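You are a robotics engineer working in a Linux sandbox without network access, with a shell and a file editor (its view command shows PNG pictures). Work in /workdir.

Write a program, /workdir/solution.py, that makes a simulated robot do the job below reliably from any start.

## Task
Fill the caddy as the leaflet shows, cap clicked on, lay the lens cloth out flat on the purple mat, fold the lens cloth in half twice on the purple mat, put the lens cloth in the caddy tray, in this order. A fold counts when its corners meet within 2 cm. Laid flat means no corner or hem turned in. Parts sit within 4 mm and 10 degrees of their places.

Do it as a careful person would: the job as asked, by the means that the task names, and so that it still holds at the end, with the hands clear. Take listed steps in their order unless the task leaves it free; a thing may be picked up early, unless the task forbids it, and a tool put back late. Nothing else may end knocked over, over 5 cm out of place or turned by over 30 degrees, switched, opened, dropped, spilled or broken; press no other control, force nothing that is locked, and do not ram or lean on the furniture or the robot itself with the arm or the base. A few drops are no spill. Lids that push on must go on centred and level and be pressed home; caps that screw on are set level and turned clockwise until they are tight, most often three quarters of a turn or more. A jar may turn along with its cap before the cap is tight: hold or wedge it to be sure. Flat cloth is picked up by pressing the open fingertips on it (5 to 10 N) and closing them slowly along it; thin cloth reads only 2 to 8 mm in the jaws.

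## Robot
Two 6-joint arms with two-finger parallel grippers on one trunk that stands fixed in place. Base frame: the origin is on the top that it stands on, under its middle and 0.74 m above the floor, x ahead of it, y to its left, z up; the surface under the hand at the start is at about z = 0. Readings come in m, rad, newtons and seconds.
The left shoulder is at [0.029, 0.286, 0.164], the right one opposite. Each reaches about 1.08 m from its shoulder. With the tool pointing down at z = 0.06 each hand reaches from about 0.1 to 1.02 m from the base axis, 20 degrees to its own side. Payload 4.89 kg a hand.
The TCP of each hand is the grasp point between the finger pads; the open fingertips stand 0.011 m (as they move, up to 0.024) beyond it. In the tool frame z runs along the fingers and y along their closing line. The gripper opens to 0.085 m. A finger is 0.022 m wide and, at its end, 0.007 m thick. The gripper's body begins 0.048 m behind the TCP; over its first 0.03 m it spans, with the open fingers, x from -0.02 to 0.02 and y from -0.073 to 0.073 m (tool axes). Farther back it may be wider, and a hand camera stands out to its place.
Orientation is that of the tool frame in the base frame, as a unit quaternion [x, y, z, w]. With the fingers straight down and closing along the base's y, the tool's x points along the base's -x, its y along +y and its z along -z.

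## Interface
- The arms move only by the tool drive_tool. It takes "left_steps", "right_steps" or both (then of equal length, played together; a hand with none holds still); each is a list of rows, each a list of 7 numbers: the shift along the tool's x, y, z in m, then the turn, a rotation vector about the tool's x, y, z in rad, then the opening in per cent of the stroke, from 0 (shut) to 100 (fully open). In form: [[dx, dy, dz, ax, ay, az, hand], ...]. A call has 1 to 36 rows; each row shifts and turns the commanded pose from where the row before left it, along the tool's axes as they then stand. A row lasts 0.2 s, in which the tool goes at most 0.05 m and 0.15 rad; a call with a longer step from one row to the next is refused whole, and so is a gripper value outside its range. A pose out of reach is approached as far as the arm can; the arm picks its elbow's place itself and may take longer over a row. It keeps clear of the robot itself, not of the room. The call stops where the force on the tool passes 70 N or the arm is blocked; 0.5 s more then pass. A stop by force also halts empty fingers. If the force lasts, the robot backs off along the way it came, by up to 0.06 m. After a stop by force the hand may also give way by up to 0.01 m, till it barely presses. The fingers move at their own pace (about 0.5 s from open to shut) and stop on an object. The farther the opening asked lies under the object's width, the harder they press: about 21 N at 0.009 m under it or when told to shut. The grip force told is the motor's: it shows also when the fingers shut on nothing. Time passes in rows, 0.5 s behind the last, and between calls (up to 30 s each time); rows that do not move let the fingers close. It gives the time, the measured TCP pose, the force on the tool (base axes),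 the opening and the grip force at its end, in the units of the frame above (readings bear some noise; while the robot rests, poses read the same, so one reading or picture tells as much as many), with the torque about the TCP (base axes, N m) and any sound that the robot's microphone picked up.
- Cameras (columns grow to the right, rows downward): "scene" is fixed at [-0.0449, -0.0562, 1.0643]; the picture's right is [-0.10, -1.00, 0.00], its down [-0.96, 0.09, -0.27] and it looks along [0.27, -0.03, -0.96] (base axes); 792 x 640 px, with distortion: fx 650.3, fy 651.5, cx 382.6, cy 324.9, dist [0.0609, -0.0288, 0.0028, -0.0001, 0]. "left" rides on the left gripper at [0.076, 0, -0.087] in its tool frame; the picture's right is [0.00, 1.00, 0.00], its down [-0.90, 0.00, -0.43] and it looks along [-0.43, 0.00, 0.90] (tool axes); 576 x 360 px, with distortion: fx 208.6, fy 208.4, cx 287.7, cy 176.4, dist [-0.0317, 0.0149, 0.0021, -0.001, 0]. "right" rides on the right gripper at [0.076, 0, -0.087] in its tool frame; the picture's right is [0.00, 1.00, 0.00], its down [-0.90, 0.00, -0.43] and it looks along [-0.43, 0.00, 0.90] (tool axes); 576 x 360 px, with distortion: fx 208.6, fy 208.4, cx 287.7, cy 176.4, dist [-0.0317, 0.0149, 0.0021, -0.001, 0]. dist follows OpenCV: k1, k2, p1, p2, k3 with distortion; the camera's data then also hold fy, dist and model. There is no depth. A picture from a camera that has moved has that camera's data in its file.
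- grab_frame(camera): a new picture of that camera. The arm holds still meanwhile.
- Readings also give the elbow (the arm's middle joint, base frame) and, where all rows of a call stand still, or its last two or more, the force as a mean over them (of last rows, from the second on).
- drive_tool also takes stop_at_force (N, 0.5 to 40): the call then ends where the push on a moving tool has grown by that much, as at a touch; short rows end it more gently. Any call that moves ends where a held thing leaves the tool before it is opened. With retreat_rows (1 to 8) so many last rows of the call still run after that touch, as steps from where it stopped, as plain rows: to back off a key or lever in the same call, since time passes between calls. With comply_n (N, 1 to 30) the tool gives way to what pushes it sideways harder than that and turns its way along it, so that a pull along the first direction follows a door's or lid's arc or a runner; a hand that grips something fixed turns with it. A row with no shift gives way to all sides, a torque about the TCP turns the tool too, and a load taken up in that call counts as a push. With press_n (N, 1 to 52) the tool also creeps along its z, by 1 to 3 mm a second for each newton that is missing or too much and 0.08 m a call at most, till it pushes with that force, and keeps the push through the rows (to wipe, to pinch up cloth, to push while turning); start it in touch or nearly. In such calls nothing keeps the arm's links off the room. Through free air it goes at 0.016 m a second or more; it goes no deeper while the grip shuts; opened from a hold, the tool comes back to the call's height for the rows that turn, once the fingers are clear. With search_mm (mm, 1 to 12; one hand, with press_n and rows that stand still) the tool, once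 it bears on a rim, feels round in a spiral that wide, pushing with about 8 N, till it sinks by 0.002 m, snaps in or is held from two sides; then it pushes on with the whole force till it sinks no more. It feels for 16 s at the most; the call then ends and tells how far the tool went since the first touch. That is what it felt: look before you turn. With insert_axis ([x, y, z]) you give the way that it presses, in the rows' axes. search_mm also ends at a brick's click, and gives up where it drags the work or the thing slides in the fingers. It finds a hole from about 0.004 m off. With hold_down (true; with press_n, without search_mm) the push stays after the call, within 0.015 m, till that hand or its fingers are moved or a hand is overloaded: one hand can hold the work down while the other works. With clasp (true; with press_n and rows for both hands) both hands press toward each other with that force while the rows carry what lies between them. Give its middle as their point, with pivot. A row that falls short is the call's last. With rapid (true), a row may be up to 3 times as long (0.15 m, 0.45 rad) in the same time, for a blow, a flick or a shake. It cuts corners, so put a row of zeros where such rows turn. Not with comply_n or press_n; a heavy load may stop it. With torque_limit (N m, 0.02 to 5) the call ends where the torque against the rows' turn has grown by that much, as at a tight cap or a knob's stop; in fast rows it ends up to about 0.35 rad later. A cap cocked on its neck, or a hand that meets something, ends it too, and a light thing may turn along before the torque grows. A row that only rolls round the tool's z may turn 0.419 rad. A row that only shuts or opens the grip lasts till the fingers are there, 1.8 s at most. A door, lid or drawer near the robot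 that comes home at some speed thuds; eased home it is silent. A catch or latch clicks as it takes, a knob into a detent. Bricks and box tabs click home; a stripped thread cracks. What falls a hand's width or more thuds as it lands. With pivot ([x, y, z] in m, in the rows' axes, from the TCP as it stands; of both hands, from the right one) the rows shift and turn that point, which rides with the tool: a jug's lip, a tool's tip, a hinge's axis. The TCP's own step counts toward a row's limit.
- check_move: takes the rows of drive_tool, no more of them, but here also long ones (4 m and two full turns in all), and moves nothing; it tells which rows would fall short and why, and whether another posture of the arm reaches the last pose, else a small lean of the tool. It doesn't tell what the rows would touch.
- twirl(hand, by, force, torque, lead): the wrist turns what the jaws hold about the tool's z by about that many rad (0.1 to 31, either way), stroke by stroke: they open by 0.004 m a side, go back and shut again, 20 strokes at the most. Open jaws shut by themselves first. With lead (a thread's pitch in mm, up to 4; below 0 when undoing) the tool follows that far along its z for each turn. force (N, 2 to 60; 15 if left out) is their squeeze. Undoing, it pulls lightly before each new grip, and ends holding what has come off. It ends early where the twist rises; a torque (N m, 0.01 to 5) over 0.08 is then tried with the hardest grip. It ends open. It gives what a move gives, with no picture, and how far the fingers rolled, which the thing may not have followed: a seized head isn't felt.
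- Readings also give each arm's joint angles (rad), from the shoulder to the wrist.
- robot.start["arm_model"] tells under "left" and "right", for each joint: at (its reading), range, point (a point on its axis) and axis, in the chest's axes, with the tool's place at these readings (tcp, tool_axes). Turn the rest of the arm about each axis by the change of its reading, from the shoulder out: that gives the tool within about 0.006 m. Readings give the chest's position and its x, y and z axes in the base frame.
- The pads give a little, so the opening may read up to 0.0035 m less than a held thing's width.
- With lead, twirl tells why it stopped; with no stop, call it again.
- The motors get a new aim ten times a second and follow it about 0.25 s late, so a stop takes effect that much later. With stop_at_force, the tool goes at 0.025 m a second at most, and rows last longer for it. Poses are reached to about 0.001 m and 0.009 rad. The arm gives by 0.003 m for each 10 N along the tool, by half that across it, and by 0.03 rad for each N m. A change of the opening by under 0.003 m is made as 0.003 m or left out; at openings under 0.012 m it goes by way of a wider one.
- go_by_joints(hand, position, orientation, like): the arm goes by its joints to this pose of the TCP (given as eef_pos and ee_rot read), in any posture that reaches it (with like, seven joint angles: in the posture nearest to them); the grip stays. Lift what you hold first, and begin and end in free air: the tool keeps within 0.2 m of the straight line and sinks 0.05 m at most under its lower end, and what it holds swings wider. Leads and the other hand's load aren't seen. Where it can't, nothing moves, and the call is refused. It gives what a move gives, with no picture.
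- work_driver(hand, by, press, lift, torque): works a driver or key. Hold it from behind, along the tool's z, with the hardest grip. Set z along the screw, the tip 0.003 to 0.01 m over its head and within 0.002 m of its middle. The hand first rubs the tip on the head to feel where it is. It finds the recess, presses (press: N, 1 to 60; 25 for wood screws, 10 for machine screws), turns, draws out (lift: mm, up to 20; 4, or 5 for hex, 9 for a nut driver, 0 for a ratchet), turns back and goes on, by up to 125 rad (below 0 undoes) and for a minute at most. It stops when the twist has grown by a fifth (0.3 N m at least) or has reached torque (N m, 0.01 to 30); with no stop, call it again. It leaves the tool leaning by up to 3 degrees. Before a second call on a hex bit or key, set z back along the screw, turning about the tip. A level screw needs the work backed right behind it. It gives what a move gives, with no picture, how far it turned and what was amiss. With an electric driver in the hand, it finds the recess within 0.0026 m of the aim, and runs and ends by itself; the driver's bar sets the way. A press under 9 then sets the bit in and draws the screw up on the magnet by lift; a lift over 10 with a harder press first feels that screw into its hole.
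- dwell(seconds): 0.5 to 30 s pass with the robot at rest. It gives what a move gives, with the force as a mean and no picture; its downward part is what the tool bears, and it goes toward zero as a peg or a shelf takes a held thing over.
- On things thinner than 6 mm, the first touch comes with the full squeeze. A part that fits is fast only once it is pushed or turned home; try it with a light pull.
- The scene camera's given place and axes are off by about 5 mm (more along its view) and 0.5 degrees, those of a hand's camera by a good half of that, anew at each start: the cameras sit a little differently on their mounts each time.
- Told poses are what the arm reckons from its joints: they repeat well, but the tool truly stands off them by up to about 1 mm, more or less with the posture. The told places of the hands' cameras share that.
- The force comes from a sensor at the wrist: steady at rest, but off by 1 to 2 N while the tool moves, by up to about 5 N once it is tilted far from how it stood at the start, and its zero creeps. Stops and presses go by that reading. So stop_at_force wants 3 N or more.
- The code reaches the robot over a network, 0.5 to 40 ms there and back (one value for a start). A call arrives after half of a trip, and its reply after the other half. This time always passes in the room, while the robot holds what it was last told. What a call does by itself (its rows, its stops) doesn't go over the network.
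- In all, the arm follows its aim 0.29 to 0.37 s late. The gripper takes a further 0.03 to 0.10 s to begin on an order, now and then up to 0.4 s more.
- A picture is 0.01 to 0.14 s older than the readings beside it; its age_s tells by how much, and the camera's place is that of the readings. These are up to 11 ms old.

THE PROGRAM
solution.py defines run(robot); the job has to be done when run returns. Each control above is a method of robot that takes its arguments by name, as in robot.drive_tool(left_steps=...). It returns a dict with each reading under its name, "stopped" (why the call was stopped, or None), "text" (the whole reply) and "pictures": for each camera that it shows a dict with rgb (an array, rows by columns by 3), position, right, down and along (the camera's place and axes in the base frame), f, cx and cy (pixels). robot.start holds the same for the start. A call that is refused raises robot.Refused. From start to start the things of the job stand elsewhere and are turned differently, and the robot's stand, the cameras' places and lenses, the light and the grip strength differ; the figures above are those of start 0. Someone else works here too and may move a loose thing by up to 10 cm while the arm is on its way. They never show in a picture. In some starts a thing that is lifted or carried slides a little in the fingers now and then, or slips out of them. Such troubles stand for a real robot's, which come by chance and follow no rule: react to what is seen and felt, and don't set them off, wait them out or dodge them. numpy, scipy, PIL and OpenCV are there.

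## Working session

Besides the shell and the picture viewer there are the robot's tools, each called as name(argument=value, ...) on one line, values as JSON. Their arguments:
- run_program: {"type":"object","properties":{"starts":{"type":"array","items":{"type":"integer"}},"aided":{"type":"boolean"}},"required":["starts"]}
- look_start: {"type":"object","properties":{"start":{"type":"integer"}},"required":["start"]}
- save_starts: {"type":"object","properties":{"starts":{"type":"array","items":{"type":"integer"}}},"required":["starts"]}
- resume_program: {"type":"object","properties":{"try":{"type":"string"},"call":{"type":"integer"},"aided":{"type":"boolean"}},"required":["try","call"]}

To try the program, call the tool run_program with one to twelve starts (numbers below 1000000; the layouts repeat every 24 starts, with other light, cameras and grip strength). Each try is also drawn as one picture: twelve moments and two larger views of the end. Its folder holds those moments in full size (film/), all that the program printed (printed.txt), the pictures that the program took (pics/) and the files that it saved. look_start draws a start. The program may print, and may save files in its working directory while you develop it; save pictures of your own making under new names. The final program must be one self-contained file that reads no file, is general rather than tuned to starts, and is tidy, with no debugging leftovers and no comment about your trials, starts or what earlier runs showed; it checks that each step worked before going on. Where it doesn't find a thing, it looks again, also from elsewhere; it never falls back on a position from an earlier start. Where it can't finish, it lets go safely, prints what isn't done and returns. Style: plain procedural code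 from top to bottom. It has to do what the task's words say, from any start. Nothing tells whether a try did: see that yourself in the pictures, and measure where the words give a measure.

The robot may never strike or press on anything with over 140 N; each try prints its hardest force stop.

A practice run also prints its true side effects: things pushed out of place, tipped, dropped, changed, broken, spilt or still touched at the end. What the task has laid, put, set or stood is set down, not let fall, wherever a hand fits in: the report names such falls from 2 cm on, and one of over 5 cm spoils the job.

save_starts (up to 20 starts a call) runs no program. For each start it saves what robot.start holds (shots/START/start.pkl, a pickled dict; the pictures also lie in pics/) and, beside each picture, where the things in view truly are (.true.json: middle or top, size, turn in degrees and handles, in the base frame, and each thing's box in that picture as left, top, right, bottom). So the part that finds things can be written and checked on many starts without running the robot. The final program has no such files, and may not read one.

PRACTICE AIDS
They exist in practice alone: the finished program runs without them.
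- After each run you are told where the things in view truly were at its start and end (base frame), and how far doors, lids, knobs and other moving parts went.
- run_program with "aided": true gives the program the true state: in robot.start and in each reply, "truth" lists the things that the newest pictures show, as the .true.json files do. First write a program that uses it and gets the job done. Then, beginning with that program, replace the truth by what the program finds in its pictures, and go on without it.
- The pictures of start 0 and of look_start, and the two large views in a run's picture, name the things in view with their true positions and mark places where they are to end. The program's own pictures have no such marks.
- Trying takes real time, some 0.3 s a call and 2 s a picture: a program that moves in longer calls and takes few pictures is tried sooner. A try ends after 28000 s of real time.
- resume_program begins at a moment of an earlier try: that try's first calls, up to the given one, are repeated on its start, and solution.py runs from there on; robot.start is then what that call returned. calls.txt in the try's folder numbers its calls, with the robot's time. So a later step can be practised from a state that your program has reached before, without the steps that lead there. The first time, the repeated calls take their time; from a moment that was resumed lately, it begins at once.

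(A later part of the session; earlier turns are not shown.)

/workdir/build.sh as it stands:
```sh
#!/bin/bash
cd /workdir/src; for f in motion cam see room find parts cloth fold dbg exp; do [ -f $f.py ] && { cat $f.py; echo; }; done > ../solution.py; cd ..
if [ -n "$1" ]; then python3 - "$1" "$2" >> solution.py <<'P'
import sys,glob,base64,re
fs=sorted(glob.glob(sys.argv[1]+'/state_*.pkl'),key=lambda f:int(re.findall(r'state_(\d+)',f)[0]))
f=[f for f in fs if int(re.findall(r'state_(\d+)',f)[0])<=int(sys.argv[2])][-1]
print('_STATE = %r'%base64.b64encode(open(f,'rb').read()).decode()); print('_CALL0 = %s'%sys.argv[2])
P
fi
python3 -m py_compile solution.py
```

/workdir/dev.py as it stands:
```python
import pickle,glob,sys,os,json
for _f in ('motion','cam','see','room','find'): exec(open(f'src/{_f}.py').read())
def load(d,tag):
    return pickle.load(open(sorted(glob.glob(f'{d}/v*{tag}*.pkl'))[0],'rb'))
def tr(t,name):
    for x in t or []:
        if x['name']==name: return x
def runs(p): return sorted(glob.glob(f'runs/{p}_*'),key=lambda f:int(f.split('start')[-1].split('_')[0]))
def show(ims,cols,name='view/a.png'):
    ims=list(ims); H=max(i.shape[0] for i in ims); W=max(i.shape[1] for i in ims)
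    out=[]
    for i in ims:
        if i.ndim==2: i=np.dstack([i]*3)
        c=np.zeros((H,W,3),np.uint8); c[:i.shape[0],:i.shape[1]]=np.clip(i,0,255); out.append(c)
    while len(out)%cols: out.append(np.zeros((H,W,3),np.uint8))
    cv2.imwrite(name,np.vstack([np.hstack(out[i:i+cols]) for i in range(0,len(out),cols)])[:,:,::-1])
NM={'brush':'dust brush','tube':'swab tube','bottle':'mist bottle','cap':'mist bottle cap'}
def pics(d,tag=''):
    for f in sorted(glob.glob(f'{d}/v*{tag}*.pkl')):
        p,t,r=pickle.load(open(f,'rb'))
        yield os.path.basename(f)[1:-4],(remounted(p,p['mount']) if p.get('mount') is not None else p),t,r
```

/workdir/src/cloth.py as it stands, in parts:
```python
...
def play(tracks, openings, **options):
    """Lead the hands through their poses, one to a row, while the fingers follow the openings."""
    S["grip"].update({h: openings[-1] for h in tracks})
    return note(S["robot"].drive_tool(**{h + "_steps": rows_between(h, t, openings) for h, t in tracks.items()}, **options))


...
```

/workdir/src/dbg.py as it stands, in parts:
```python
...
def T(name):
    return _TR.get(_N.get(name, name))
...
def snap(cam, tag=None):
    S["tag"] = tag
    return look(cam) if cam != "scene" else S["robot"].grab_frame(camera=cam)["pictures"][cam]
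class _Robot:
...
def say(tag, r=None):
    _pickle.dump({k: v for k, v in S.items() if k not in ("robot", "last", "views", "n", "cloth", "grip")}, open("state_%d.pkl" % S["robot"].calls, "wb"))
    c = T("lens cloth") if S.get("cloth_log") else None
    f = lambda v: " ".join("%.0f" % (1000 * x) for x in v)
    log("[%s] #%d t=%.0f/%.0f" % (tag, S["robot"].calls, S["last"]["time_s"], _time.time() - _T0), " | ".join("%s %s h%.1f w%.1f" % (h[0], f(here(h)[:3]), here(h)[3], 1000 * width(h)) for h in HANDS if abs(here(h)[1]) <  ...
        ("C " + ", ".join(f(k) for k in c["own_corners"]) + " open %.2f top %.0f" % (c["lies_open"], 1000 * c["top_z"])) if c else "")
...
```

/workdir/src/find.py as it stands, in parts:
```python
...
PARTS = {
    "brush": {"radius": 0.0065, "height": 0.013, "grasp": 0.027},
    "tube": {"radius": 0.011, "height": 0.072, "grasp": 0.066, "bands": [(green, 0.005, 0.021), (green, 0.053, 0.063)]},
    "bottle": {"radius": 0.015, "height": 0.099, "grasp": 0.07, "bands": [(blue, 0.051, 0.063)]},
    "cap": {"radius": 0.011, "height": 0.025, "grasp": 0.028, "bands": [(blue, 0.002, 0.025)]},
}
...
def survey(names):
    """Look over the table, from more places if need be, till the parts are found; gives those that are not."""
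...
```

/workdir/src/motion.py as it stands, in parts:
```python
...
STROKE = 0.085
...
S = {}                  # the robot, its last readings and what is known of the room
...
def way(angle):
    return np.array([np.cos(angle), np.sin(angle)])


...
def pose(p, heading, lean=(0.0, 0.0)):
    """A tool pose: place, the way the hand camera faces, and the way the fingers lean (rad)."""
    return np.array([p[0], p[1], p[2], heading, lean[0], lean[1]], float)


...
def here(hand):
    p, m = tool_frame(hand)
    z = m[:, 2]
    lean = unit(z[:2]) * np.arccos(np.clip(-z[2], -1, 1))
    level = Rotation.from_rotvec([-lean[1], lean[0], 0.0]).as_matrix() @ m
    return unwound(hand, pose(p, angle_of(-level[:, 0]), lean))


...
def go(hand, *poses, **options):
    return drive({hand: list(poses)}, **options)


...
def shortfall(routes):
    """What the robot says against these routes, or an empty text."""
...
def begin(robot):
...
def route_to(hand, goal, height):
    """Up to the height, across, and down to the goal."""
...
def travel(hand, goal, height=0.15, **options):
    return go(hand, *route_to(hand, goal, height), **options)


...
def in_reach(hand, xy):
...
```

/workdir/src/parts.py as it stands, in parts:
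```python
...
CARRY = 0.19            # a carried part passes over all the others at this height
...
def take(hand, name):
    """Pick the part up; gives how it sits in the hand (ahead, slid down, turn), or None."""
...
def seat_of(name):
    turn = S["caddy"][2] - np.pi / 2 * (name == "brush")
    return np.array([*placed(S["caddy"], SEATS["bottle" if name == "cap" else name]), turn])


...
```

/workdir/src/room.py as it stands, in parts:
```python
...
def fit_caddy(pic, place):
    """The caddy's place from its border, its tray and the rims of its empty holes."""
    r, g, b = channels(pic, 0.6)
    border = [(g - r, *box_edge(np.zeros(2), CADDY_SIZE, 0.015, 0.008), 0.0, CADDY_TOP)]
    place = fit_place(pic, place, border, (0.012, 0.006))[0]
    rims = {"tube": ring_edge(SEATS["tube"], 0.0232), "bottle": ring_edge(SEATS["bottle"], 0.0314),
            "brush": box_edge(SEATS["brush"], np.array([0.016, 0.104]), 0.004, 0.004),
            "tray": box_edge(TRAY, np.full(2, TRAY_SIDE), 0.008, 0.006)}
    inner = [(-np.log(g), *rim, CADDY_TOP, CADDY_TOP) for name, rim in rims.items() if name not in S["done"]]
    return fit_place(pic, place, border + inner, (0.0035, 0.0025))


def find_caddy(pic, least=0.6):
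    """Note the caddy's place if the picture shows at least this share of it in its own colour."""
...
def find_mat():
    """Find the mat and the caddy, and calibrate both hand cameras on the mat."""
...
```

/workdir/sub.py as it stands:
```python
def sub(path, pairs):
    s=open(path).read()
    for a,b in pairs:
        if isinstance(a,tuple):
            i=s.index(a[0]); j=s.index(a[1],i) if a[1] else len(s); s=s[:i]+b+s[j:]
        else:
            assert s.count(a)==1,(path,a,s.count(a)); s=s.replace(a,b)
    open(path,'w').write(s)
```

```bash
cd /workdir; for f in $(grep -l "^sits\|^slide" runs/0*/log.txt); do awk -v f=$(echo $f | cut -d/ -f2) '/^part /{n=$2} /^slide/{ if ($0 !~ / 0\. +-?[0-9]/ && $0 !~ /0.00000000e\+00/) print f, n, $0} /left the tool/{ if (!cl) print f, n, substr($0,1,60), $NF} /^sits cap/{cl=1}' $f; done | head -40; grep -l "^sits\|^slide" runs/0*/log.txt | wc -l; echo; for f in $(grep -l "^sits\|^slide" runs/0*/log.txt); do n=$(grep -c "^\[shut\]" $f); [ $n -gt 4 ] && echo -n "$(echo $f | cut -d/ -f2):$n "; done
```

```text
015_start19 tube slide [-0.0002378  0.002     -0.       ]
037_start48 cap   #73 t=102 STOP stopped in row 5 (right hand): the held thi []
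037_start54 cap   #86 t=115 STOP stopped in row 4 (right hand): the held thi thud']
037_start55 bottle slide [ 0.00068633  0.004      -0.        ]
037_start58 bottle slide [ 0.00082062  0.002      -0.        ]
037_start58 bottle slide [ 0.00045929  0.002      -0.        ]
037_start58 cap slide [-0.00182417  0.002      -0.        ]
037_start65 tube slide [ 0.00069762  0.002      -0.        ]
037_start65 bottle slide [ 0.00075432  0.002      -0.        ]
038_start50 bottle slide [ 0.00074108  0.002      -0.        ]
038_start53 brush   #38 t=46 STOP stopped in row 12 (right hand): the held thi thud']
038_start53 bottle slide [ 0.00100604  0.004      -0.        ]
038_start54 bottle slide [ 0.00060186  0.004      -0.        ]
038_start62 tube slide [-0.00029359  0.002      -0.        ]
038_start62 bottle slide [ 0.00064682  0.002      -0.        ]
038_start64 bottle slide [-0.00068429  0.002      -0.        ]
038_start65 bottle slide [ 0.0004862  0.002     -0.       ]
038_start66 bottle slide [ 0.0006422  0.002     -0.       ]
039_start56 tube slide [-0.00066635  0.002      -0.        ]
039_start56 bottle slide [ 0.00084475  0.004      -0.        ]
039_start57 tube slide [ 6.0143372e-05  0.0000000e+00 -0.0000000e+00]
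039_start57 bottle slide [ 0.00100223  0.002      -0.        ]
039_start70 bottle slide [ 0.00116778  0.002      -0.        ]
039_start74 tube slide [ 9.5631323e-05  0.0000000e+00 -0.0000000e+00]
039_start74 bottle slide [ 0.0003436  0.006     -0.       ]
051_start83 brush   #28 t=41 STOP stopped in row 4 (right hand): the held thin thud']
051_start86 bottle slide [ 0.00036516  0.002      -0.        ]
051_start86 cap slide [-0.01063635  0.004      -0.        ]
58

014_start14:5 014_start16:5 014_start28:5 015_start19:8 015_start7:5 037_start48:10 037_start54:5 037_start58:5 037_start62:7 038_start52:6 038_start53:5 038_start54:5 038_start62:5 039_start61:5 039_start68:6 051_start82:6 051_start85:5 
```

```bash
cd /workdir; for r in 037_start48 037_start54 038_start53; do echo == $r; grep -B6 -A8 -m1 "left the tool" runs/$r/log.txt | cut -c1-170; done; echo; grep -v "^caddy\|^slide\|^clearance" runs/051_start82/log.txt | head -40 | cut -c1-150
```

```text
== 037_start48
caddy [ 0.3003 -0.3332  0.0025] 0.41 1.00
sits bottle [-0.5  0.3]
part cap survey err [-0.6 -1. ] close err along 0.2 across -0.7 
clearance 0.015 cloth 0.00
[shut] #71 t=100/115 r 372 200 29 h0.8 w22.7  
part cap survey err [0.7 0.7] close err along 0.4 across -0.5 
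  #73 t=102 STOP stopped in row 5 (right hand): the held thing left the tool; the commanded pose is now the measured one []
part cap survey err [71.7 47.7] close err along -1.0 across -0.4 
part cap survey err [-0.4 -1. ] close err along -1.0 across -1.4 
clearance 0.015 cloth 0.00
[shut] #84 t=110/126 r 301 150 28 h1.1 w25.2  
part cap survey err [-5.3 -9.6] close err along -1.7 across -0.3 
caddy [ 0.3005 -0.3329  0.0024] 0.41 1.00
slide [ 0.00984199  0.         -0.        ]
[down] #90 t=119/141 r 385 -258 130 h0.0 w25.2  
== 037_start54
caddy [ 0.3008 -0.3312 -0.0005] 0.40 1.00
sits bottle [-1.6  1.2]
part cap survey err [ 0.6 -0.3] close err along 2.0 across 0.1 
clearance 0.015 cloth 0.00
[shut] #83 t=111/137 r 394 301 28 h1.1 w22.7  
part cap survey err [0.9 1.8] close err along 0.7 across -0.0 
  #86 t=115 STOP stopped in row 4 (right hand): the held thing left the tool; the commanded pose is now the measured one ['heard: thud']
caddy [ 0.3003 -0.3316 -0.0009] 0.85 1.00
caddy [ 0.3008 -0.3311 -0.0005] 0.41 1.00
slide [-0.00114613  0.         -0.        ]
part cap [0.39389939 0.30083379 0.        ] None
part cap survey err [0.7 1.2] close err along 2.4 across 0.4 
clearance 0.015 cloth 0.00
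[shut] #107 t=139/174 r 238 157 28 h1.1 w22.7  
part cap survey err [0.8 2.3] close err along 1.2 across 0.1 
== 038_start53
caddy [ 0.298  -0.3329 -0.005 ] 0.97 1.00
[surveyed] #30 t=36/53 r 430 138 251 h1.0 w85.3  
part brush survey err [-0.7 -0.1] close err along -2.7 across 0.4 yaw 0.2
clearance 0.015 cloth 0.00
[shut] #36 t=42/61 r 310 149 27 h1.6 w12.8  
part brush survey err [ 0.6 -2.7] close err along -2.7 across -0.6 yaw -0.8
  #38 t=46 STOP stopped in row 12 (right hand): the held thing left the tool; the commanded pose is now the measured one ['heard: thud']
caddy [ 0.298  -0.3326 -0.0044] 0.69 1.00
slide [ 0.01005457  0.         -0.        ]
part brush [0.31064738 0.15927177 1.59212432] None
part brush survey err [-0.7 -1.1] close err along -0.9 across -1.5 yaw 359.1
clearance 0.015 cloth 0.00
[shut] #76 t=84/117 r 355 -31 27 h-0.1 w13.3  
part brush survey err [-1.  -0.4] close err along -1.0 across -0.5 yaw 360.1
caddy [ 0.2995 -0.3325 -0.0056] 0.90 0.99

[surveyed] #18 t=25/34 r 261 110 250 h1.8 w85.2  
part brush survey err [-1.2 -1.2] close err along -0.1 across -0.2 yaw 0.2
[shut] #24 t=34/47 r 622 177 27 h-0.8 w13.2  
part brush survey err [-0.2 -0.1] close err along -0.1 across -0.2 yaw 0.2
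[down] #29 t=44/61 r 445 -273 44 h1.6 w12.8  
sits brush [ 8.  -0.7]
part brush survey err [7.8 0.1] close err along -0.4 across -2.3 yaw 358.4
[shut] #39 t=57/78 r 447 -275 44 h1.5 w13.2  
part brush survey err [ 0.3 -0.4] close err along -0.4 across -0.3 yaw 359.4
[down] #44 t=62/87 r 443 -273 49 h1.6 w12.8  
[search] #45 t=80/109 r 451 -268 44 h1.6 w12.8  
sits brush [8.  0.9]
part brush survey err [ 7.6 -1. ] close err along -1.1 across -2.2 yaw 357.2
[shut] #55 t=93/125 r 454 -269 44 h1.5 w13.2  
part brush survey err [-0.8 -0.1] close err along -0.2 across 0.8 yaw 359.2
[down] #60 t=99/134 r 455 -270 50 h1.6 w12.8  
  #61 t=103 STOP stopped in row 3 (right hand): it sank and bears again, or is held from two sides; the commanded pose is now the measured one []
[search] #61 t=103/140 r 453 -272 45 h1.6 w12.8 stopped in row 3 (right hand): it sank and bears again, or is held fro 
sits brush [ 0.7 -2.3]
part tube survey err [ 0.7 -1.8] close err along -0.5 across -0.7 
[shut] #71 t=117/156 r 321 305 66 h1.0 w22.4  
part tube survey err [-0.7  0.2] close err along 0.5 across -1.0 
[down] #77 t=127/172 r 453 -353 69 h-0.0 w22.4  
sits tube [-0.2 -1.6]
part bottle survey err [0.4 1.1] close err along 1.9 across -2.4 
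[shut] #87 t=140/187 r 424 206 69 h0.8 w30.0  
part bottle survey err [1.  0.7] close err along 2.7 across -1.6 
[down] #93 t=150/199 r 454 -204 87 h-0.0 w30.0  
  #94 t=162 STOP stopped in row 3 (right hand): it sank and bears again, or is held from two sides; the commanded pose is now the measured one []
[search] #94 t=162/218 r 458 -203 72 h-0.0 w30.0 stopped in row 3 (right hand): it sank and bears again, or is held fro 
sits bottle [-1.2  0.7]
part cap survey err [ 0.4 -0.7] close err along 1.0 across -1.1 
[shut] #104 t=175/234 r 178 266 28 h1.3 w22.8  
part cap survey err [-0.6  1.7] close err along 0.3 across -1.4 
  #110 t=187 STOP stopped in row 11 (right hand): the force on the tool changed by as much as was asked; the commanded pose now lies on the row's line
[down] #110 t=187/251 r 457 -204 110 h-0.0 w22.8  
[press] #117 t=196/261 r 456 -203 130 h-0.0 w0.0  
sits cap [0.4 0.1]
[pinch] #131 t=220/297 r 123 239 45 h0.7 w2.4  C 160 198 19, 129 243 5, -22 199 1, 29 118 1 open 0.24 top 70
[view] #140 t=241/337 l 460 390 299 h-1.6 w85.2 | r 369 9 361 h0.0 w85.2  C 380 -27 4, 338 -64 4, 351 117 3, 323 109 4 open 0.34 top 36
```

```bash
cd /workdir; cat > cad.py <<'E'
exec(open('dev.py').read())
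last={}
def log(*a): last['l']=a
out=[]
for p in sys.argv[1].split(','):
  for d in runs(p):
    for n,pic,t,r in pics(d,'_right_'):
        if not any(k in n for k in ('view_caddy','in_tray')): continue
        c=tr(t,'cleaning caddy')
        if c is None: continue
        S['done']=[k for k,v in NM.items() if tr(t,v) and abs(tr(t,v)['centre'][0]-c['centre'][0]-0.094)<0.005 and abs(tr(t,v)['centre'][1]-c['centre'][1])<0.08 and tr(t,v)['centre'][2]<0.06]
        S['caddy']=np.array([*c['centre'][:2],0])+[0.003,-0.002,0.004]
        ok=find_caddy(pic,0.25); e=1000*(S['caddy'][:2]-c['centre'][:2]); f=float(last['l'][2].split()[1])
        out.append((*e,f))
        if not ok or np.abs(e).max()>3.3 or f<0.8: print(d[5:],n,ok,np.round(e,1),last['l'][2],S['done'])
o=np.array(out); print(len(o),'rms',np.sqrt((o[:,:2]**2).mean(0)).round(2),'fit',o[:,2].mean().round(3))
E
time python3 cad.py 051,039,038
```

```text
051_start80 019_right_view_caddy True [-1.3  1.1] 0.40 0.75 ['brush', 'tube', 'bottle']
051_start82 013_right_view_caddy True [-4.8 -0.4] 0.93 0.81 []
051_start83 010_right_view_caddy True [-10.5  -2.9] 0.93 0.62 []
039_start68 030_right_view_caddy True [-2.1  0.9] 0.39 0.78 ['brush', 'tube', 'bottle']
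039_start69 010_right_view_caddy True [-0.7 -1.5] 0.90 0.70 []
038_start62 010_right_view_caddy True [1.  2.2] 0.88 0.72 []
038_start62 019_right_view_caddy True [-0.2  2.9] 0.39 0.79 ['brush', 'tube', 'bottle']
038_start62 028_right_view_caddy True [-0.2  2.9] 0.39 0.79 ['brush', 'tube', 'bottle']
038_start64 013_right_view_caddy True [-1.   3.6] 0.91 0.99 []
038_start67 010_right_view_caddy True [-0.1  0.6] 0.89 0.77 []
038_start67 019_right_view_caddy True [-2.  -0.5] 0.39 0.76 ['brush', 'tube', 'bottle']
038_start67 022_right_view_caddy True [-2.   0.8] 0.39 0.78 ['brush', 'tube', 'bottle']
038_start67 023_right_view_caddy True [-1.9  0.9] 0.39 0.76 ['brush', 'tube', 'bottle']
296 rms [1.21 0.97] fit 0.975
real	1m11.287s
user	1m3.403s
sys	0m7.313s
```

```bash
cd /workdir; cat > /tmp/e.py <<'E'
from sub import sub
sub('src/room.py',[('border = [(g - r, *box_edge','border = [(ndimage.grey_closing(g - r, 7), *box_edge'),('(0.012, 0.006))[0]','(0.008, 0.005))[0]')])
E
python3 /tmp/e.py; time python3 cad.py 051,039,038
```

```text
051_start80 019_right_view_caddy True [-1.3  1.1] 0.40 0.75 ['brush', 'tube', 'bottle']
051_start80 023_right_view_caddy True [-0.6  0.6] 0.41 0.79 ['brush', 'tube', 'bottle']
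051_start83 010_right_view_caddy True [-3.8 -2.9] 0.93 0.72 []
039_start68 030_right_view_caddy True [-2.   0.9] 0.39 0.79 ['brush', 'tube', 'bottle']
039_start68 031_right_view_caddy True [-1.9  0.5] 0.40 0.78 ['brush', 'tube', 'bottle']
039_start69 010_right_view_caddy True [-0.7 -1.5] 0.90 0.71 []
038_start62 010_right_view_caddy True [1.1 2.2] 0.88 0.72 []
038_start64 013_right_view_caddy True [-0.9  3.6] 0.91 1.00 []
038_start67 010_right_view_caddy True [-0.1  0.6] 0.89 0.77 []
038_start67 019_right_view_caddy True [-2.  -0.5] 0.39 0.78 ['brush', 'tube', 'bottle']
038_start67 022_right_view_caddy True [-2.   0.8] 0.39 0.76 ['brush', 'tube', 'bottle']
038_start67 023_right_view_caddy True [-1.9 -0.5] 0.39 0.75 ['brush', 'tube', 'bottle']
296 rms [1.02 0.97] fit 0.976
real	1m15.802s
user	1m10.438s
sys	0m5.310s
```

```bash
cd /workdir; cat > src/exp.py <<'E'
def run(robot):
    begin(_Robot(robot))
    find_mat()
    survey(list(PARTS))
    rng = np.random.RandomState(int(1e7 * abs(S["mat"][2])))
    for name in ("tube", "bottle", "cap"):
        if name not in S["parts"] or not in_reach("right", S["parts"][name]) or take("right", name) is None: continue
        a, b = here("right"), pose([*seat_of(name)[:2], CARRY], 0.0)
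        t = rng.uniform(0.15, 1.0)
        q = a + t * (b - a)
        go("right", q); 
        play({"right": [q + 0.06 * (b - a) * k for k in (1, 2)]}, [0.045, 0.045])
        go("right", here("right"), hold=10)
        del S["parts"][name]
        for dx, dy, hd in ((0.04, 0.0, 0.0), (0.05, 0.05, 1.57), (0.05, -0.05, -1.57)):
            travel("right", pose([max(q[0] + dx, 0.36), q[1] + dy, 0.25], hd), 0.2, grip=STROKE); snap("right", "far_" + name)
        c = np.array(T(name)["centre"])
        print(name, "dropped at", np.round(q[:2], 2), "lies", np.round(c, 3), {k: v for k, v in T(name).items() if k not in ("name", "centre", "box")})
        for dx, dy in ((0.0, 0.0), (0.04, 0.03)):
            for hd in (0.0, 1.57, -1.57):
                v = pose([*(c[:2] + [dx, dy] + 0.06 * way(hd)), 0.12], hd)
                if not shortfall({"right": route_to("right", v, 0.14)}):
                    travel("right", v, 0.14); snap("right", "near_" + name); break
    say("end")
E
./build.sh
```

```text
(no output)
```

run_program(starts=[80,84,85,86,89], aided=true)

```text
start 80: the program ran to its end; ended at 114 s after 87 calls; force stops 0; side effects: care kit leaflet is still touched; picture: runs/061_start80/film.png
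truly, at the start (base frame, m): dust brush middle [0.219, 0.277, 0.007], turned -157.0 degrees; swab tube middle [0.55, 0.202, 0.036], turned 57.0 degrees; mist bottle middle [0.41, 0.315, 0.05], turned 62.0 degrees; mist bottle cap middle [0.568, 0.134, 0.013], turned 86.0 degrees; lens cloth middle [0.047, 0.223, 0.016], its own corners [[0.146, 0.215, 0.012], [0.112, 0.288, 0.007], [-0.013, 0.198, 0.001], [0.048, 0.111, 0.001]], 27% lying open; purple mat top [0.38, 0.01, 0.002], turned -90.0 degrees; caddy tray top [0.322, -0.282, 0.004], turned -90.0 degrees; leaflet middle [0.635, -0.342, 0.133], turned -92.0 degrees; thumb nut middle [0.485, 0.49, 0.009], turned -90.0 degrees; top pad middle [0.42, 0.465, 0.006], turned -90.0 degrees; cleaning caddy middle [0.35, -0.282, 0.01], turned -90.0 degrees; thumb nut middle [0.485, 0.542, 0.009], turned -90.0 degrees; thumb nut middle [0.485, 0.594, 0.009], turned -90.0 degrees; pressure plate middle [0.295, 0.48, 0.02], turned -90.0 degrees
truly, at the end (base frame, m): dust brush middle [0.219, 0.277, 0.007], turned -157.0 degrees; swab tube middle [0.458, -0.275, 0.056], turned 13.0 degrees; mist bottle middle [0.385, 0.027, 0.017], turned -35.0 degrees; mist bottle cap middle [0.52, -0.323, 0.012], turned -4.0 degrees; lens cloth middle [0.047, 0.223, 0.016], its own corners [[0.146, 0.215, 0.012], [0.112, 0.288, 0.007], [-0.013, 0.198, 0.001], [0.048, 0.111, 0.001]], 27% lying open; purple mat top [0.38, 0.01, 0.002], turned -90.0 degrees; caddy tray top [0.322, -0.282, 0.004], turned -90.0 degrees; leaflet middle [0.654, -0.334, 0.133], turned -90.0 degrees; cleaning caddy middle [0.35, -0.282, 0.01], turned -90.0 degrees
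tube dropped at [ 0.46 -0.28] lies [ 0.458 -0.275  0.056] {'size': [0.023, 0.023, 0.072], 'yaw': 13.0, 'tilt': 0, 'foot_top_z': [0.02, 0.092]}
bottle dropped at [0.42 0.08] lies [0.385 0.027 0.017] {'size': [0.03, 0.03, 0.099], 'yaw': -35.0, 'tilt': 90, 'foot_top_z': [-0.002, 0.036]}
cap dropped at [ 0.49 -0.08] lies [ 0.52  -0.323  0.012] {'size': [0.023, 0.023, 0.025], 'yaw': -4.0, 'tilt': 90, 'foot_top_z': [-0.005, 0.028]}

start 84: the program ran to its end; ended at 111 s after 87 calls; force stops 0; side effects: none; picture: runs/061_start84/film.png
truly, at the start (base frame, m): dust brush middle [0.33, 0.215, 0.007], turned -163.0 degrees; swab tube middle [0.353, 0.292, 0.036], turned -127.0 degrees; mist bottle middle [0.603, 0.243, 0.05], turned 133.0 degrees; mist bottle cap middle [0.247, 0.24, 0.013], turned 25.0 degrees; lens cloth middle [0.089, 0.232, 0.018], its own corners [[0.174, 0.18, 0.001], [0.178, 0.26, 0.011], [0.015, 0.239, 0.001], [0.046, 0.127, 0.001]], 27% lying open; purple mat top [0.38, 0.01, 0.002], turned -90.0 degrees; caddy tray top [0.322, -0.282, 0.004], turned -90.0 degrees; leaflet middle [0.632, -0.279, 0.133], turned -96.0 degrees; thumb nut middle [0.485, 0.49, 0.009], turned -90.0 degrees; cleaning caddy middle [0.35, -0.282, 0.01], turned -90.0 degrees; top pad middle [0.42, 0.465, 0.006], turned -90.0 degrees; thumb nut middle [0.485, 0.542, 0.009], turned -90.0 degrees; leaflet middle [0.637, 0.68, 0.133], turned -90.0 degrees; thumb nut middle [0.485, 0.594, 0.009], turned -90.0 degrees; thumb nut middle [0.485, 0.646, 0.009], turned -90.0 degrees
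truly, at the end (base frame, m): dust brush middle [0.33, 0.215, 0.007], turned -163.0 degrees; swab tube middle [0.361, 0.094, 0.013], turned -136.0 degrees; mist bottle middle [0.539, 0.065, 0.052], turned 103.0 degrees; mist bottle cap middle [0.407, -0.126, 0.015], turned -21.0 degrees; lens cloth middle [0.089, 0.232, 0.018], its own corners [[0.174, 0.18, 0.001], [0.178, 0.26, 0.011], [0.015, 0.239, 0.001], [0.046, 0.127, 0.001]], 27% lying open; purple mat top [0.38, 0.01, 0.002], turned -90.0 degrees; caddy tray top [0.322, -0.282, 0.004], turned -90.0 degrees; leaflet middle [0.632, -0.279, 0.133], turned -96.0 degrees; cleaning caddy middle [0.35, -0.282, 0.01], turned -90.0 degrees
tube dropped at [0.38 0.07] lies [0.361 0.094 0.013] {'size': [0.023, 0.023, 0.072], 'yaw': -136.0, 'tilt': 89, 'foot_top_z': [-0.001, 0.028]}
bottle dropped at [0.54 0.06] lies [0.539 0.065 0.052] {'size': [0.03, 0.03, 0.099], 'yaw': 103.0, 'tilt': 0, 'foot_top_z': [0.002, 0.101]}
cap dropped at [ 0.41 -0.13] lies [ 0.407 -0.126  0.015] {'size': [0.023, 0.023, 0.025], 'yaw': -21.0, 'tilt': 0, 'foot_top_z': [0.002, 0.027]}

start 85: the program ran to its end; ended at 114 s after 87 calls; force stops 0; side effects: none; picture: runs/061_start85/film.png
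truly, at the start (base frame, m): dust brush middle [0.601, 0.299, 0.007], turned 33.0 degrees; swab tube middle [0.399, 0.284, 0.036], turned 16.0 degrees; mist bottle middle [0.251, 0.243, 0.05], turned 100.0 degrees; mist bottle cap middle [0.323, 0.232, 0.013], turned 168.0 degrees; lens cloth middle [0.09, 0.184, 0.017], its own corners [[0.184, 0.16, 0.006], [0.163, 0.239, 0.011], [0.002, 0.163, 0.001], [0.094, 0.082, 0.001]], 26% lying open; purple mat top [0.38, 0.01, 0.002], turned -90.0 degrees; caddy tray top [0.322, -0.282, 0.004], turned -90.0 degrees; leaflet middle [0.637, 0.68, 0.133], turned -90.0 degrees; thumb nut middle [0.485, 0.49, 0.009], turned -90.0 degrees; thumb nut middle [0.485, 0.542, 0.009], turned -90.0 degrees; thumb nut middle [0.485, 0.594, 0.009], turned -90.0 degrees; leaflet middle [0.645, -0.35, 0.133], turned -90.0 degrees; thumb nut middle [0.485, 0.646, 0.009], turned -90.0 degrees; top pad middle [0.42, 0.465, 0.006], turned -90.0 degrees; new screen middle [0.42, 0.608, 0.01], turned -90.0 degrees; cleaning caddy middle [0.35, -0.282, 0.01], turned -90.0 degrees
truly, at the end (base frame, m): dust brush middle [0.601, 0.299, 0.007], turned 33.0 degrees; swab tube middle [0.433, -0.195, 0.056], turned -30.0 degrees; mist bottle middle [0.385, -0.069, 0.017], turned 23.0 degrees; mist bottle cap middle [0.366, 0.072, 0.015], turned 139.0 degrees; lens cloth middle [0.09, 0.184, 0.017], its own corners [[0.184, 0.16, 0.006], [0.163, 0.239, 0.011], [0.002, 0.163, 0.001], [0.094, 0.082, 0.001]], 26% lying open; purple mat top [0.38, 0.01, 0.002], turned -90.0 degrees; caddy tray top [0.322, -0.282, 0.004], turned -90.0 degrees; top pad middle [0.42, 0.465, 0.006], turned -90.0 degrees; thumb nut middle [0.485, 0.49, 0.009], turned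 -90.0 degrees; cleaning caddy middle [0.35, -0.282, 0.01], turned -90.0 degrees; pressure plate middle [0.295, 0.48, 0.02], turned -90.0 degrees
tube dropped at [ 0.43 -0.2 ] lies [ 0.433 -0.195  0.056] {'size': [0.023, 0.023, 0.072], 'yaw': -30.0, 'tilt': 0, 'foot_top_z': [0.02, 0.092]}
bottle dropped at [ 0.37 -0.03] lies [ 0.385 -0.069  0.017] {'size': [0.03, 0.03, 0.099], 'yaw': 23.0, 'tilt': 90, 'foot_top_z': [-0.004, 0.038]}
cap dropped at [0.37 0.07] lies [0.366 0.072 0.015] {'size': [0.023, 0.023, 0.025], 'yaw': 139.0, 'tilt': 0, 'foot_top_z': [0.002, 0.027]}

start 86: the program ran to its end; ended at 114 s after 88 calls; force stops 0; side effects: none; picture: runs/061_start86/film.png
truly, at the start (base frame, m): dust brush middle [0.596, 0.21, 0.007], turned -48.0 degrees; swab tube middle [0.493, 0.319, 0.036], turned -45.0 degrees; mist bottle middle [0.253, 0.234, 0.05], turned 33.0 degrees; mist bottle cap middle [0.133, 0.2, 0.013], turned -106.0 degrees; lens cloth middle [0.111, 0.238, 0.02], its own corners [[0.222, 0.218, 0.026], [0.196, 0.265, 0.008], [0.026, 0.241, 0.001], [0.078, 0.131, 0.001]], 27% lying open; purple mat top [0.38, 0.01, 0.002], turned -90.0 degrees; caddy tray top [0.322, -0.282, 0.004], turned -90.0 degrees; leaflet middle [0.65, -0.339, 0.133], turned -90.0 degrees; cleaning caddy middle [0.35, -0.282, 0.01], turned -90.0 degrees; thumb nut middle [0.485, 0.49, 0.009], turned -90.0 degrees; thumb nut middle [0.485, 0.542, 0.009], turned -90.0 degrees; leaflet middle [0.637, 0.68, 0.133], turned -90.0 degrees; top pad middle [0.42, 0.465, 0.006], turned -90.0 degrees; thumb nut middle [0.485, 0.594, 0.009], turned -90.0 degrees; thumb nut middle [0.485, 0.646, 0.009], turned -90.0 degrees
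truly, at the end (base frame, m): dust brush middle [0.596, 0.21, 0.007], turned -48.0 degrees; swab tube middle [0.464, -0.077, 0.013], turned -4.0 degrees; mist bottle middle [0.336, 0.104, 0.017], turned 55.0 degrees; mist bottle cap middle [0.304, -0.044, 0.015], turned -170.0 degrees; lens cloth middle [0.109, 0.236, 0.016], its own corners [[0.219, 0.197, 0.021], [0.196, 0.267, 0.009], [0.036, 0.234, 0.001], [0.09, 0.125, 0.001]], 28% lying open; purple mat top [0.38, 0.01, 0.002], turned -90.0 degrees; caddy tray top [0.322, -0.282, 0.004], turned -90.0 degrees; cleaning caddy middle [0.35, -0.282, 0.01], turned -90.0 degrees; leaflet middle [0.65, -0.339, 0.133], turned -90.0 degrees
tube dropped at [ 0.46 -0.1 ] lies [ 0.464 -0.077  0.013] {'size': [0.023, 0.023, 0.072], 'yaw': -4.0, 'tilt': 89, 'foot_top_z': [-0.002, 0.029]}
bottle dropped at [0.29 0.14] lies [0.336 0.104 0.017] {'size': [0.03, 0.03, 0.099], 'yaw': 55.0, 'tilt': 90, 'foot_top_z': [-0.004, 0.038]}
cap dropped at [ 0.31 -0.03] lies [ 0.304 -0.044  0.015] {'size': [0.023, 0.023, 0.025], 'yaw': -170.0, 'tilt': 0, 'foot_top_z': [0.002, 0.027]}

start 89: the program ran to its end; ended at 111 s after 87 calls; force stops 0; side effects: none; picture: runs/061_start89/film.png
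truly, at the start (base frame, m): dust brush middle [0.565, 0.151, 0.007], turned -51.0 degrees; swab tube middle [0.405, 0.281, 0.036], turned -73.0 degrees; mist bottle middle [0.174, 0.226, 0.05], turned 38.0 degrees; mist bottle cap middle [0.44, 0.205, 0.013], turned 45.0 degrees; lens cloth middle [0.029, 0.215, 0.017], its own corners [[0.114, 0.168, 0.001], [0.117, 0.242, 0.011], [-0.047, 0.228, 0.001], [-0.005, 0.111, 0.001]], 27% lying open; purple mat top [0.33, -0.04, 0.002], turned -90.0 degrees; caddy tray top [0.272, -0.332, 0.004], turned -90.0 degrees; leaflet middle [0.595, -0.4, 0.133], turned -90.0 degrees; cleaning caddy middle [0.3, -0.332, 0.01], turned -90.0 degrees; thumb nut middle [0.435, 0.44, 0.009], turned -90.0 degrees; top pad middle [0.37, 0.415, 0.006], turned -90.0 degrees; thumb nut middle [0.435, 0.492, 0.009], turned -90.0 degrees; leaflet middle [0.587, 0.63, 0.133], turned -90.0 degrees; thumb nut middle [0.435, 0.544, 0.009], turned -90.0 degrees
truly, at the end (base frame, m): dust brush middle [0.565, 0.151, 0.007], turned -51.0 degrees; swab tube middle [0.386, -0.089, 0.013], turned -167.0 degrees; mist bottle middle [0.346, -0.154, 0.052], turned -23.0 degrees; mist bottle cap middle [0.427, 0.079, 0.015], turned 33.0 degrees; lens cloth middle [0.029, 0.215, 0.017], its own corners [[0.114, 0.168, 0.001], [0.117, 0.242, 0.011], [-0.047, 0.228, 0.001], [-0.005, 0.111, 0.001]], 27% lying open; purple mat top [0.33, -0.04, 0.002], turned -90.0 degrees; caddy tray top [0.272, -0.332, 0.004], turned -90.0 degrees; thumb nut middle [0.435, 0.44, 0.009], turned -90.0 degrees; top pad middle [0.37, 0.415, 0.006], turned -90.0 degrees; thumb nut middle [0.435, 0.492, 0.009], turned -90.0 degrees; pressure plate middle [0.245, 0.43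, 0.02], turned -90.0 degrees
tube dropped at [ 0.4  -0.13] lies [ 0.386 -0.089  0.013] {'size': [0.023, 0.023, 0.072], 'yaw': -167.0, 'tilt': 89, 'foot_top_z': [-0.003, 0.03]}
bottle dropped at [ 0.35 -0.15] lies [ 0.346 -0.154  0.052] {'size': [0.03, 0.03, 0.099], 'yaw': -23.0, 'tilt': 0, 'foot_top_z': [0.002, 0.101]}
cap dropped at [0.43 0.08] lies [0.427 0.079 0.015] {'size': [0.023, 0.023, 0.025], 'yaw': 33.0, 'tilt': 0, 'foot_top_z': [0.002, 0.027]}
```

```bash
cd /workdir && ls && wc -l src/*.py && cat build.sh && cat exp_full.py && cat src/exp.py
```

```text
__pycache__
build.sh
cad.py
crop.py
dev.py
exp_full.py
exp_head.py
exp_head2.py
folds.py
folds2.py
hang.py
lay.py
lint.py
mont.py
multi.sh
pics
plan.py
runs
seq.py
shots
solution.py
spans.py
src
st.py
start0
sub.py
tray.py
view
   47 src/cam.py
  469 src/cloth.py
   59 src/dbg.py
   24 src/exp.py
  145 src/find.py
  215 src/fold.py
   46 src/head.py
  258 src/motion.py
  257 src/parts.py
  167 src/room.py
  119 src/see.py
 1806 total
#!/bin/bash
cd /workdir/src; for f in motion cam see room find parts cloth fold dbg exp; do [ -f $f.py ] && { cat $f.py; echo; }; done > ../solution.py; cd ..
if [ -n "$1" ]; then python3 - "$1" "$2" >> solution.py <<'P'
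import sys,glob,base64,re
fs=sorted(glob.glob(sys.argv[1]+'/state_*.pkl'),key=lambda f:int(re.findall(r'state_(\d+)',f)[0]))
f=[f for f in fs if int(re.findall(r'state_(\d+)',f)[0])<=int(sys.argv[2])][-1]
print('_STATE = %r'%base64.b64encode(open(f,'rb').read()).decode()); print('_CALL0 = %s'%sys.argv[2])
P
fi
python3 -m py_compile solution.py
def run(robot):
    begin(_Robot(robot))
    S["limit"] = 1050
    try:
        find_mat()
        fill_caddy()
        S["cloth_log"] = True
        stow_cloth()
        print("DONE %.0f" % S["last"]["time_s"])
    except (Trouble, _Enough) as e:
        log("TROUBLE", e); print("TROUBLE", e)
    say("end")
def run(robot):
    begin(_Robot(robot))
    find_mat()
    survey(list(PARTS))
    rng = np.random.RandomState(int(1e7 * abs(S["mat"][2])))
    for name in ("tube", "bottle", "cap"):
        if name not in S["parts"] or not in_reach("right", S["parts"][name]) or take("right", name) is None: continue
        a, b = here("right"), pose([*seat_of(name)[:2], CARRY], 0.0)
        t = rng.uniform(0.15, 1.0)
        q = a + t * (b - a)
        go("right", q); 
        play({"right": [q + 0.06 * (b - a) * k for k in (1, 2)]}, [0.045, 0.045])
        go("right", here("right"), hold=10)
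        del S["parts"][name]
        for dx, dy, hd in ((0.04, 0.0, 0.0), (0.05, 0.05, 1.57), (0.05, -0.05, -1.57)):
            travel("right", pose([max(q[0] + dx, 0.36), q[1] + dy, 0.25], hd), 0.2, grip=STROKE); snap("right", "far_" + name)
        c = np.array(T(name)["centre"])
        print(name, "dropped at", np.round(q[:2], 2), "lies", np.round(c, 3), {k: v for k, v in T(name).items() if k not in ("name", "centre", "box")})
        for dx, dy in ((0.0, 0.0), (0.04, 0.03)):
            for hd in (0.0, 1.57, -1.57):
                v = pose([*(c[:2] + [dx, dy] + 0.06 * way(hd)), 0.12], hd)
                if not shortfall({"right": route_to("right", v, 0.14)}):
                    travel("right", v, 0.14); snap("right", "near_" + name); break
    say("end")
```

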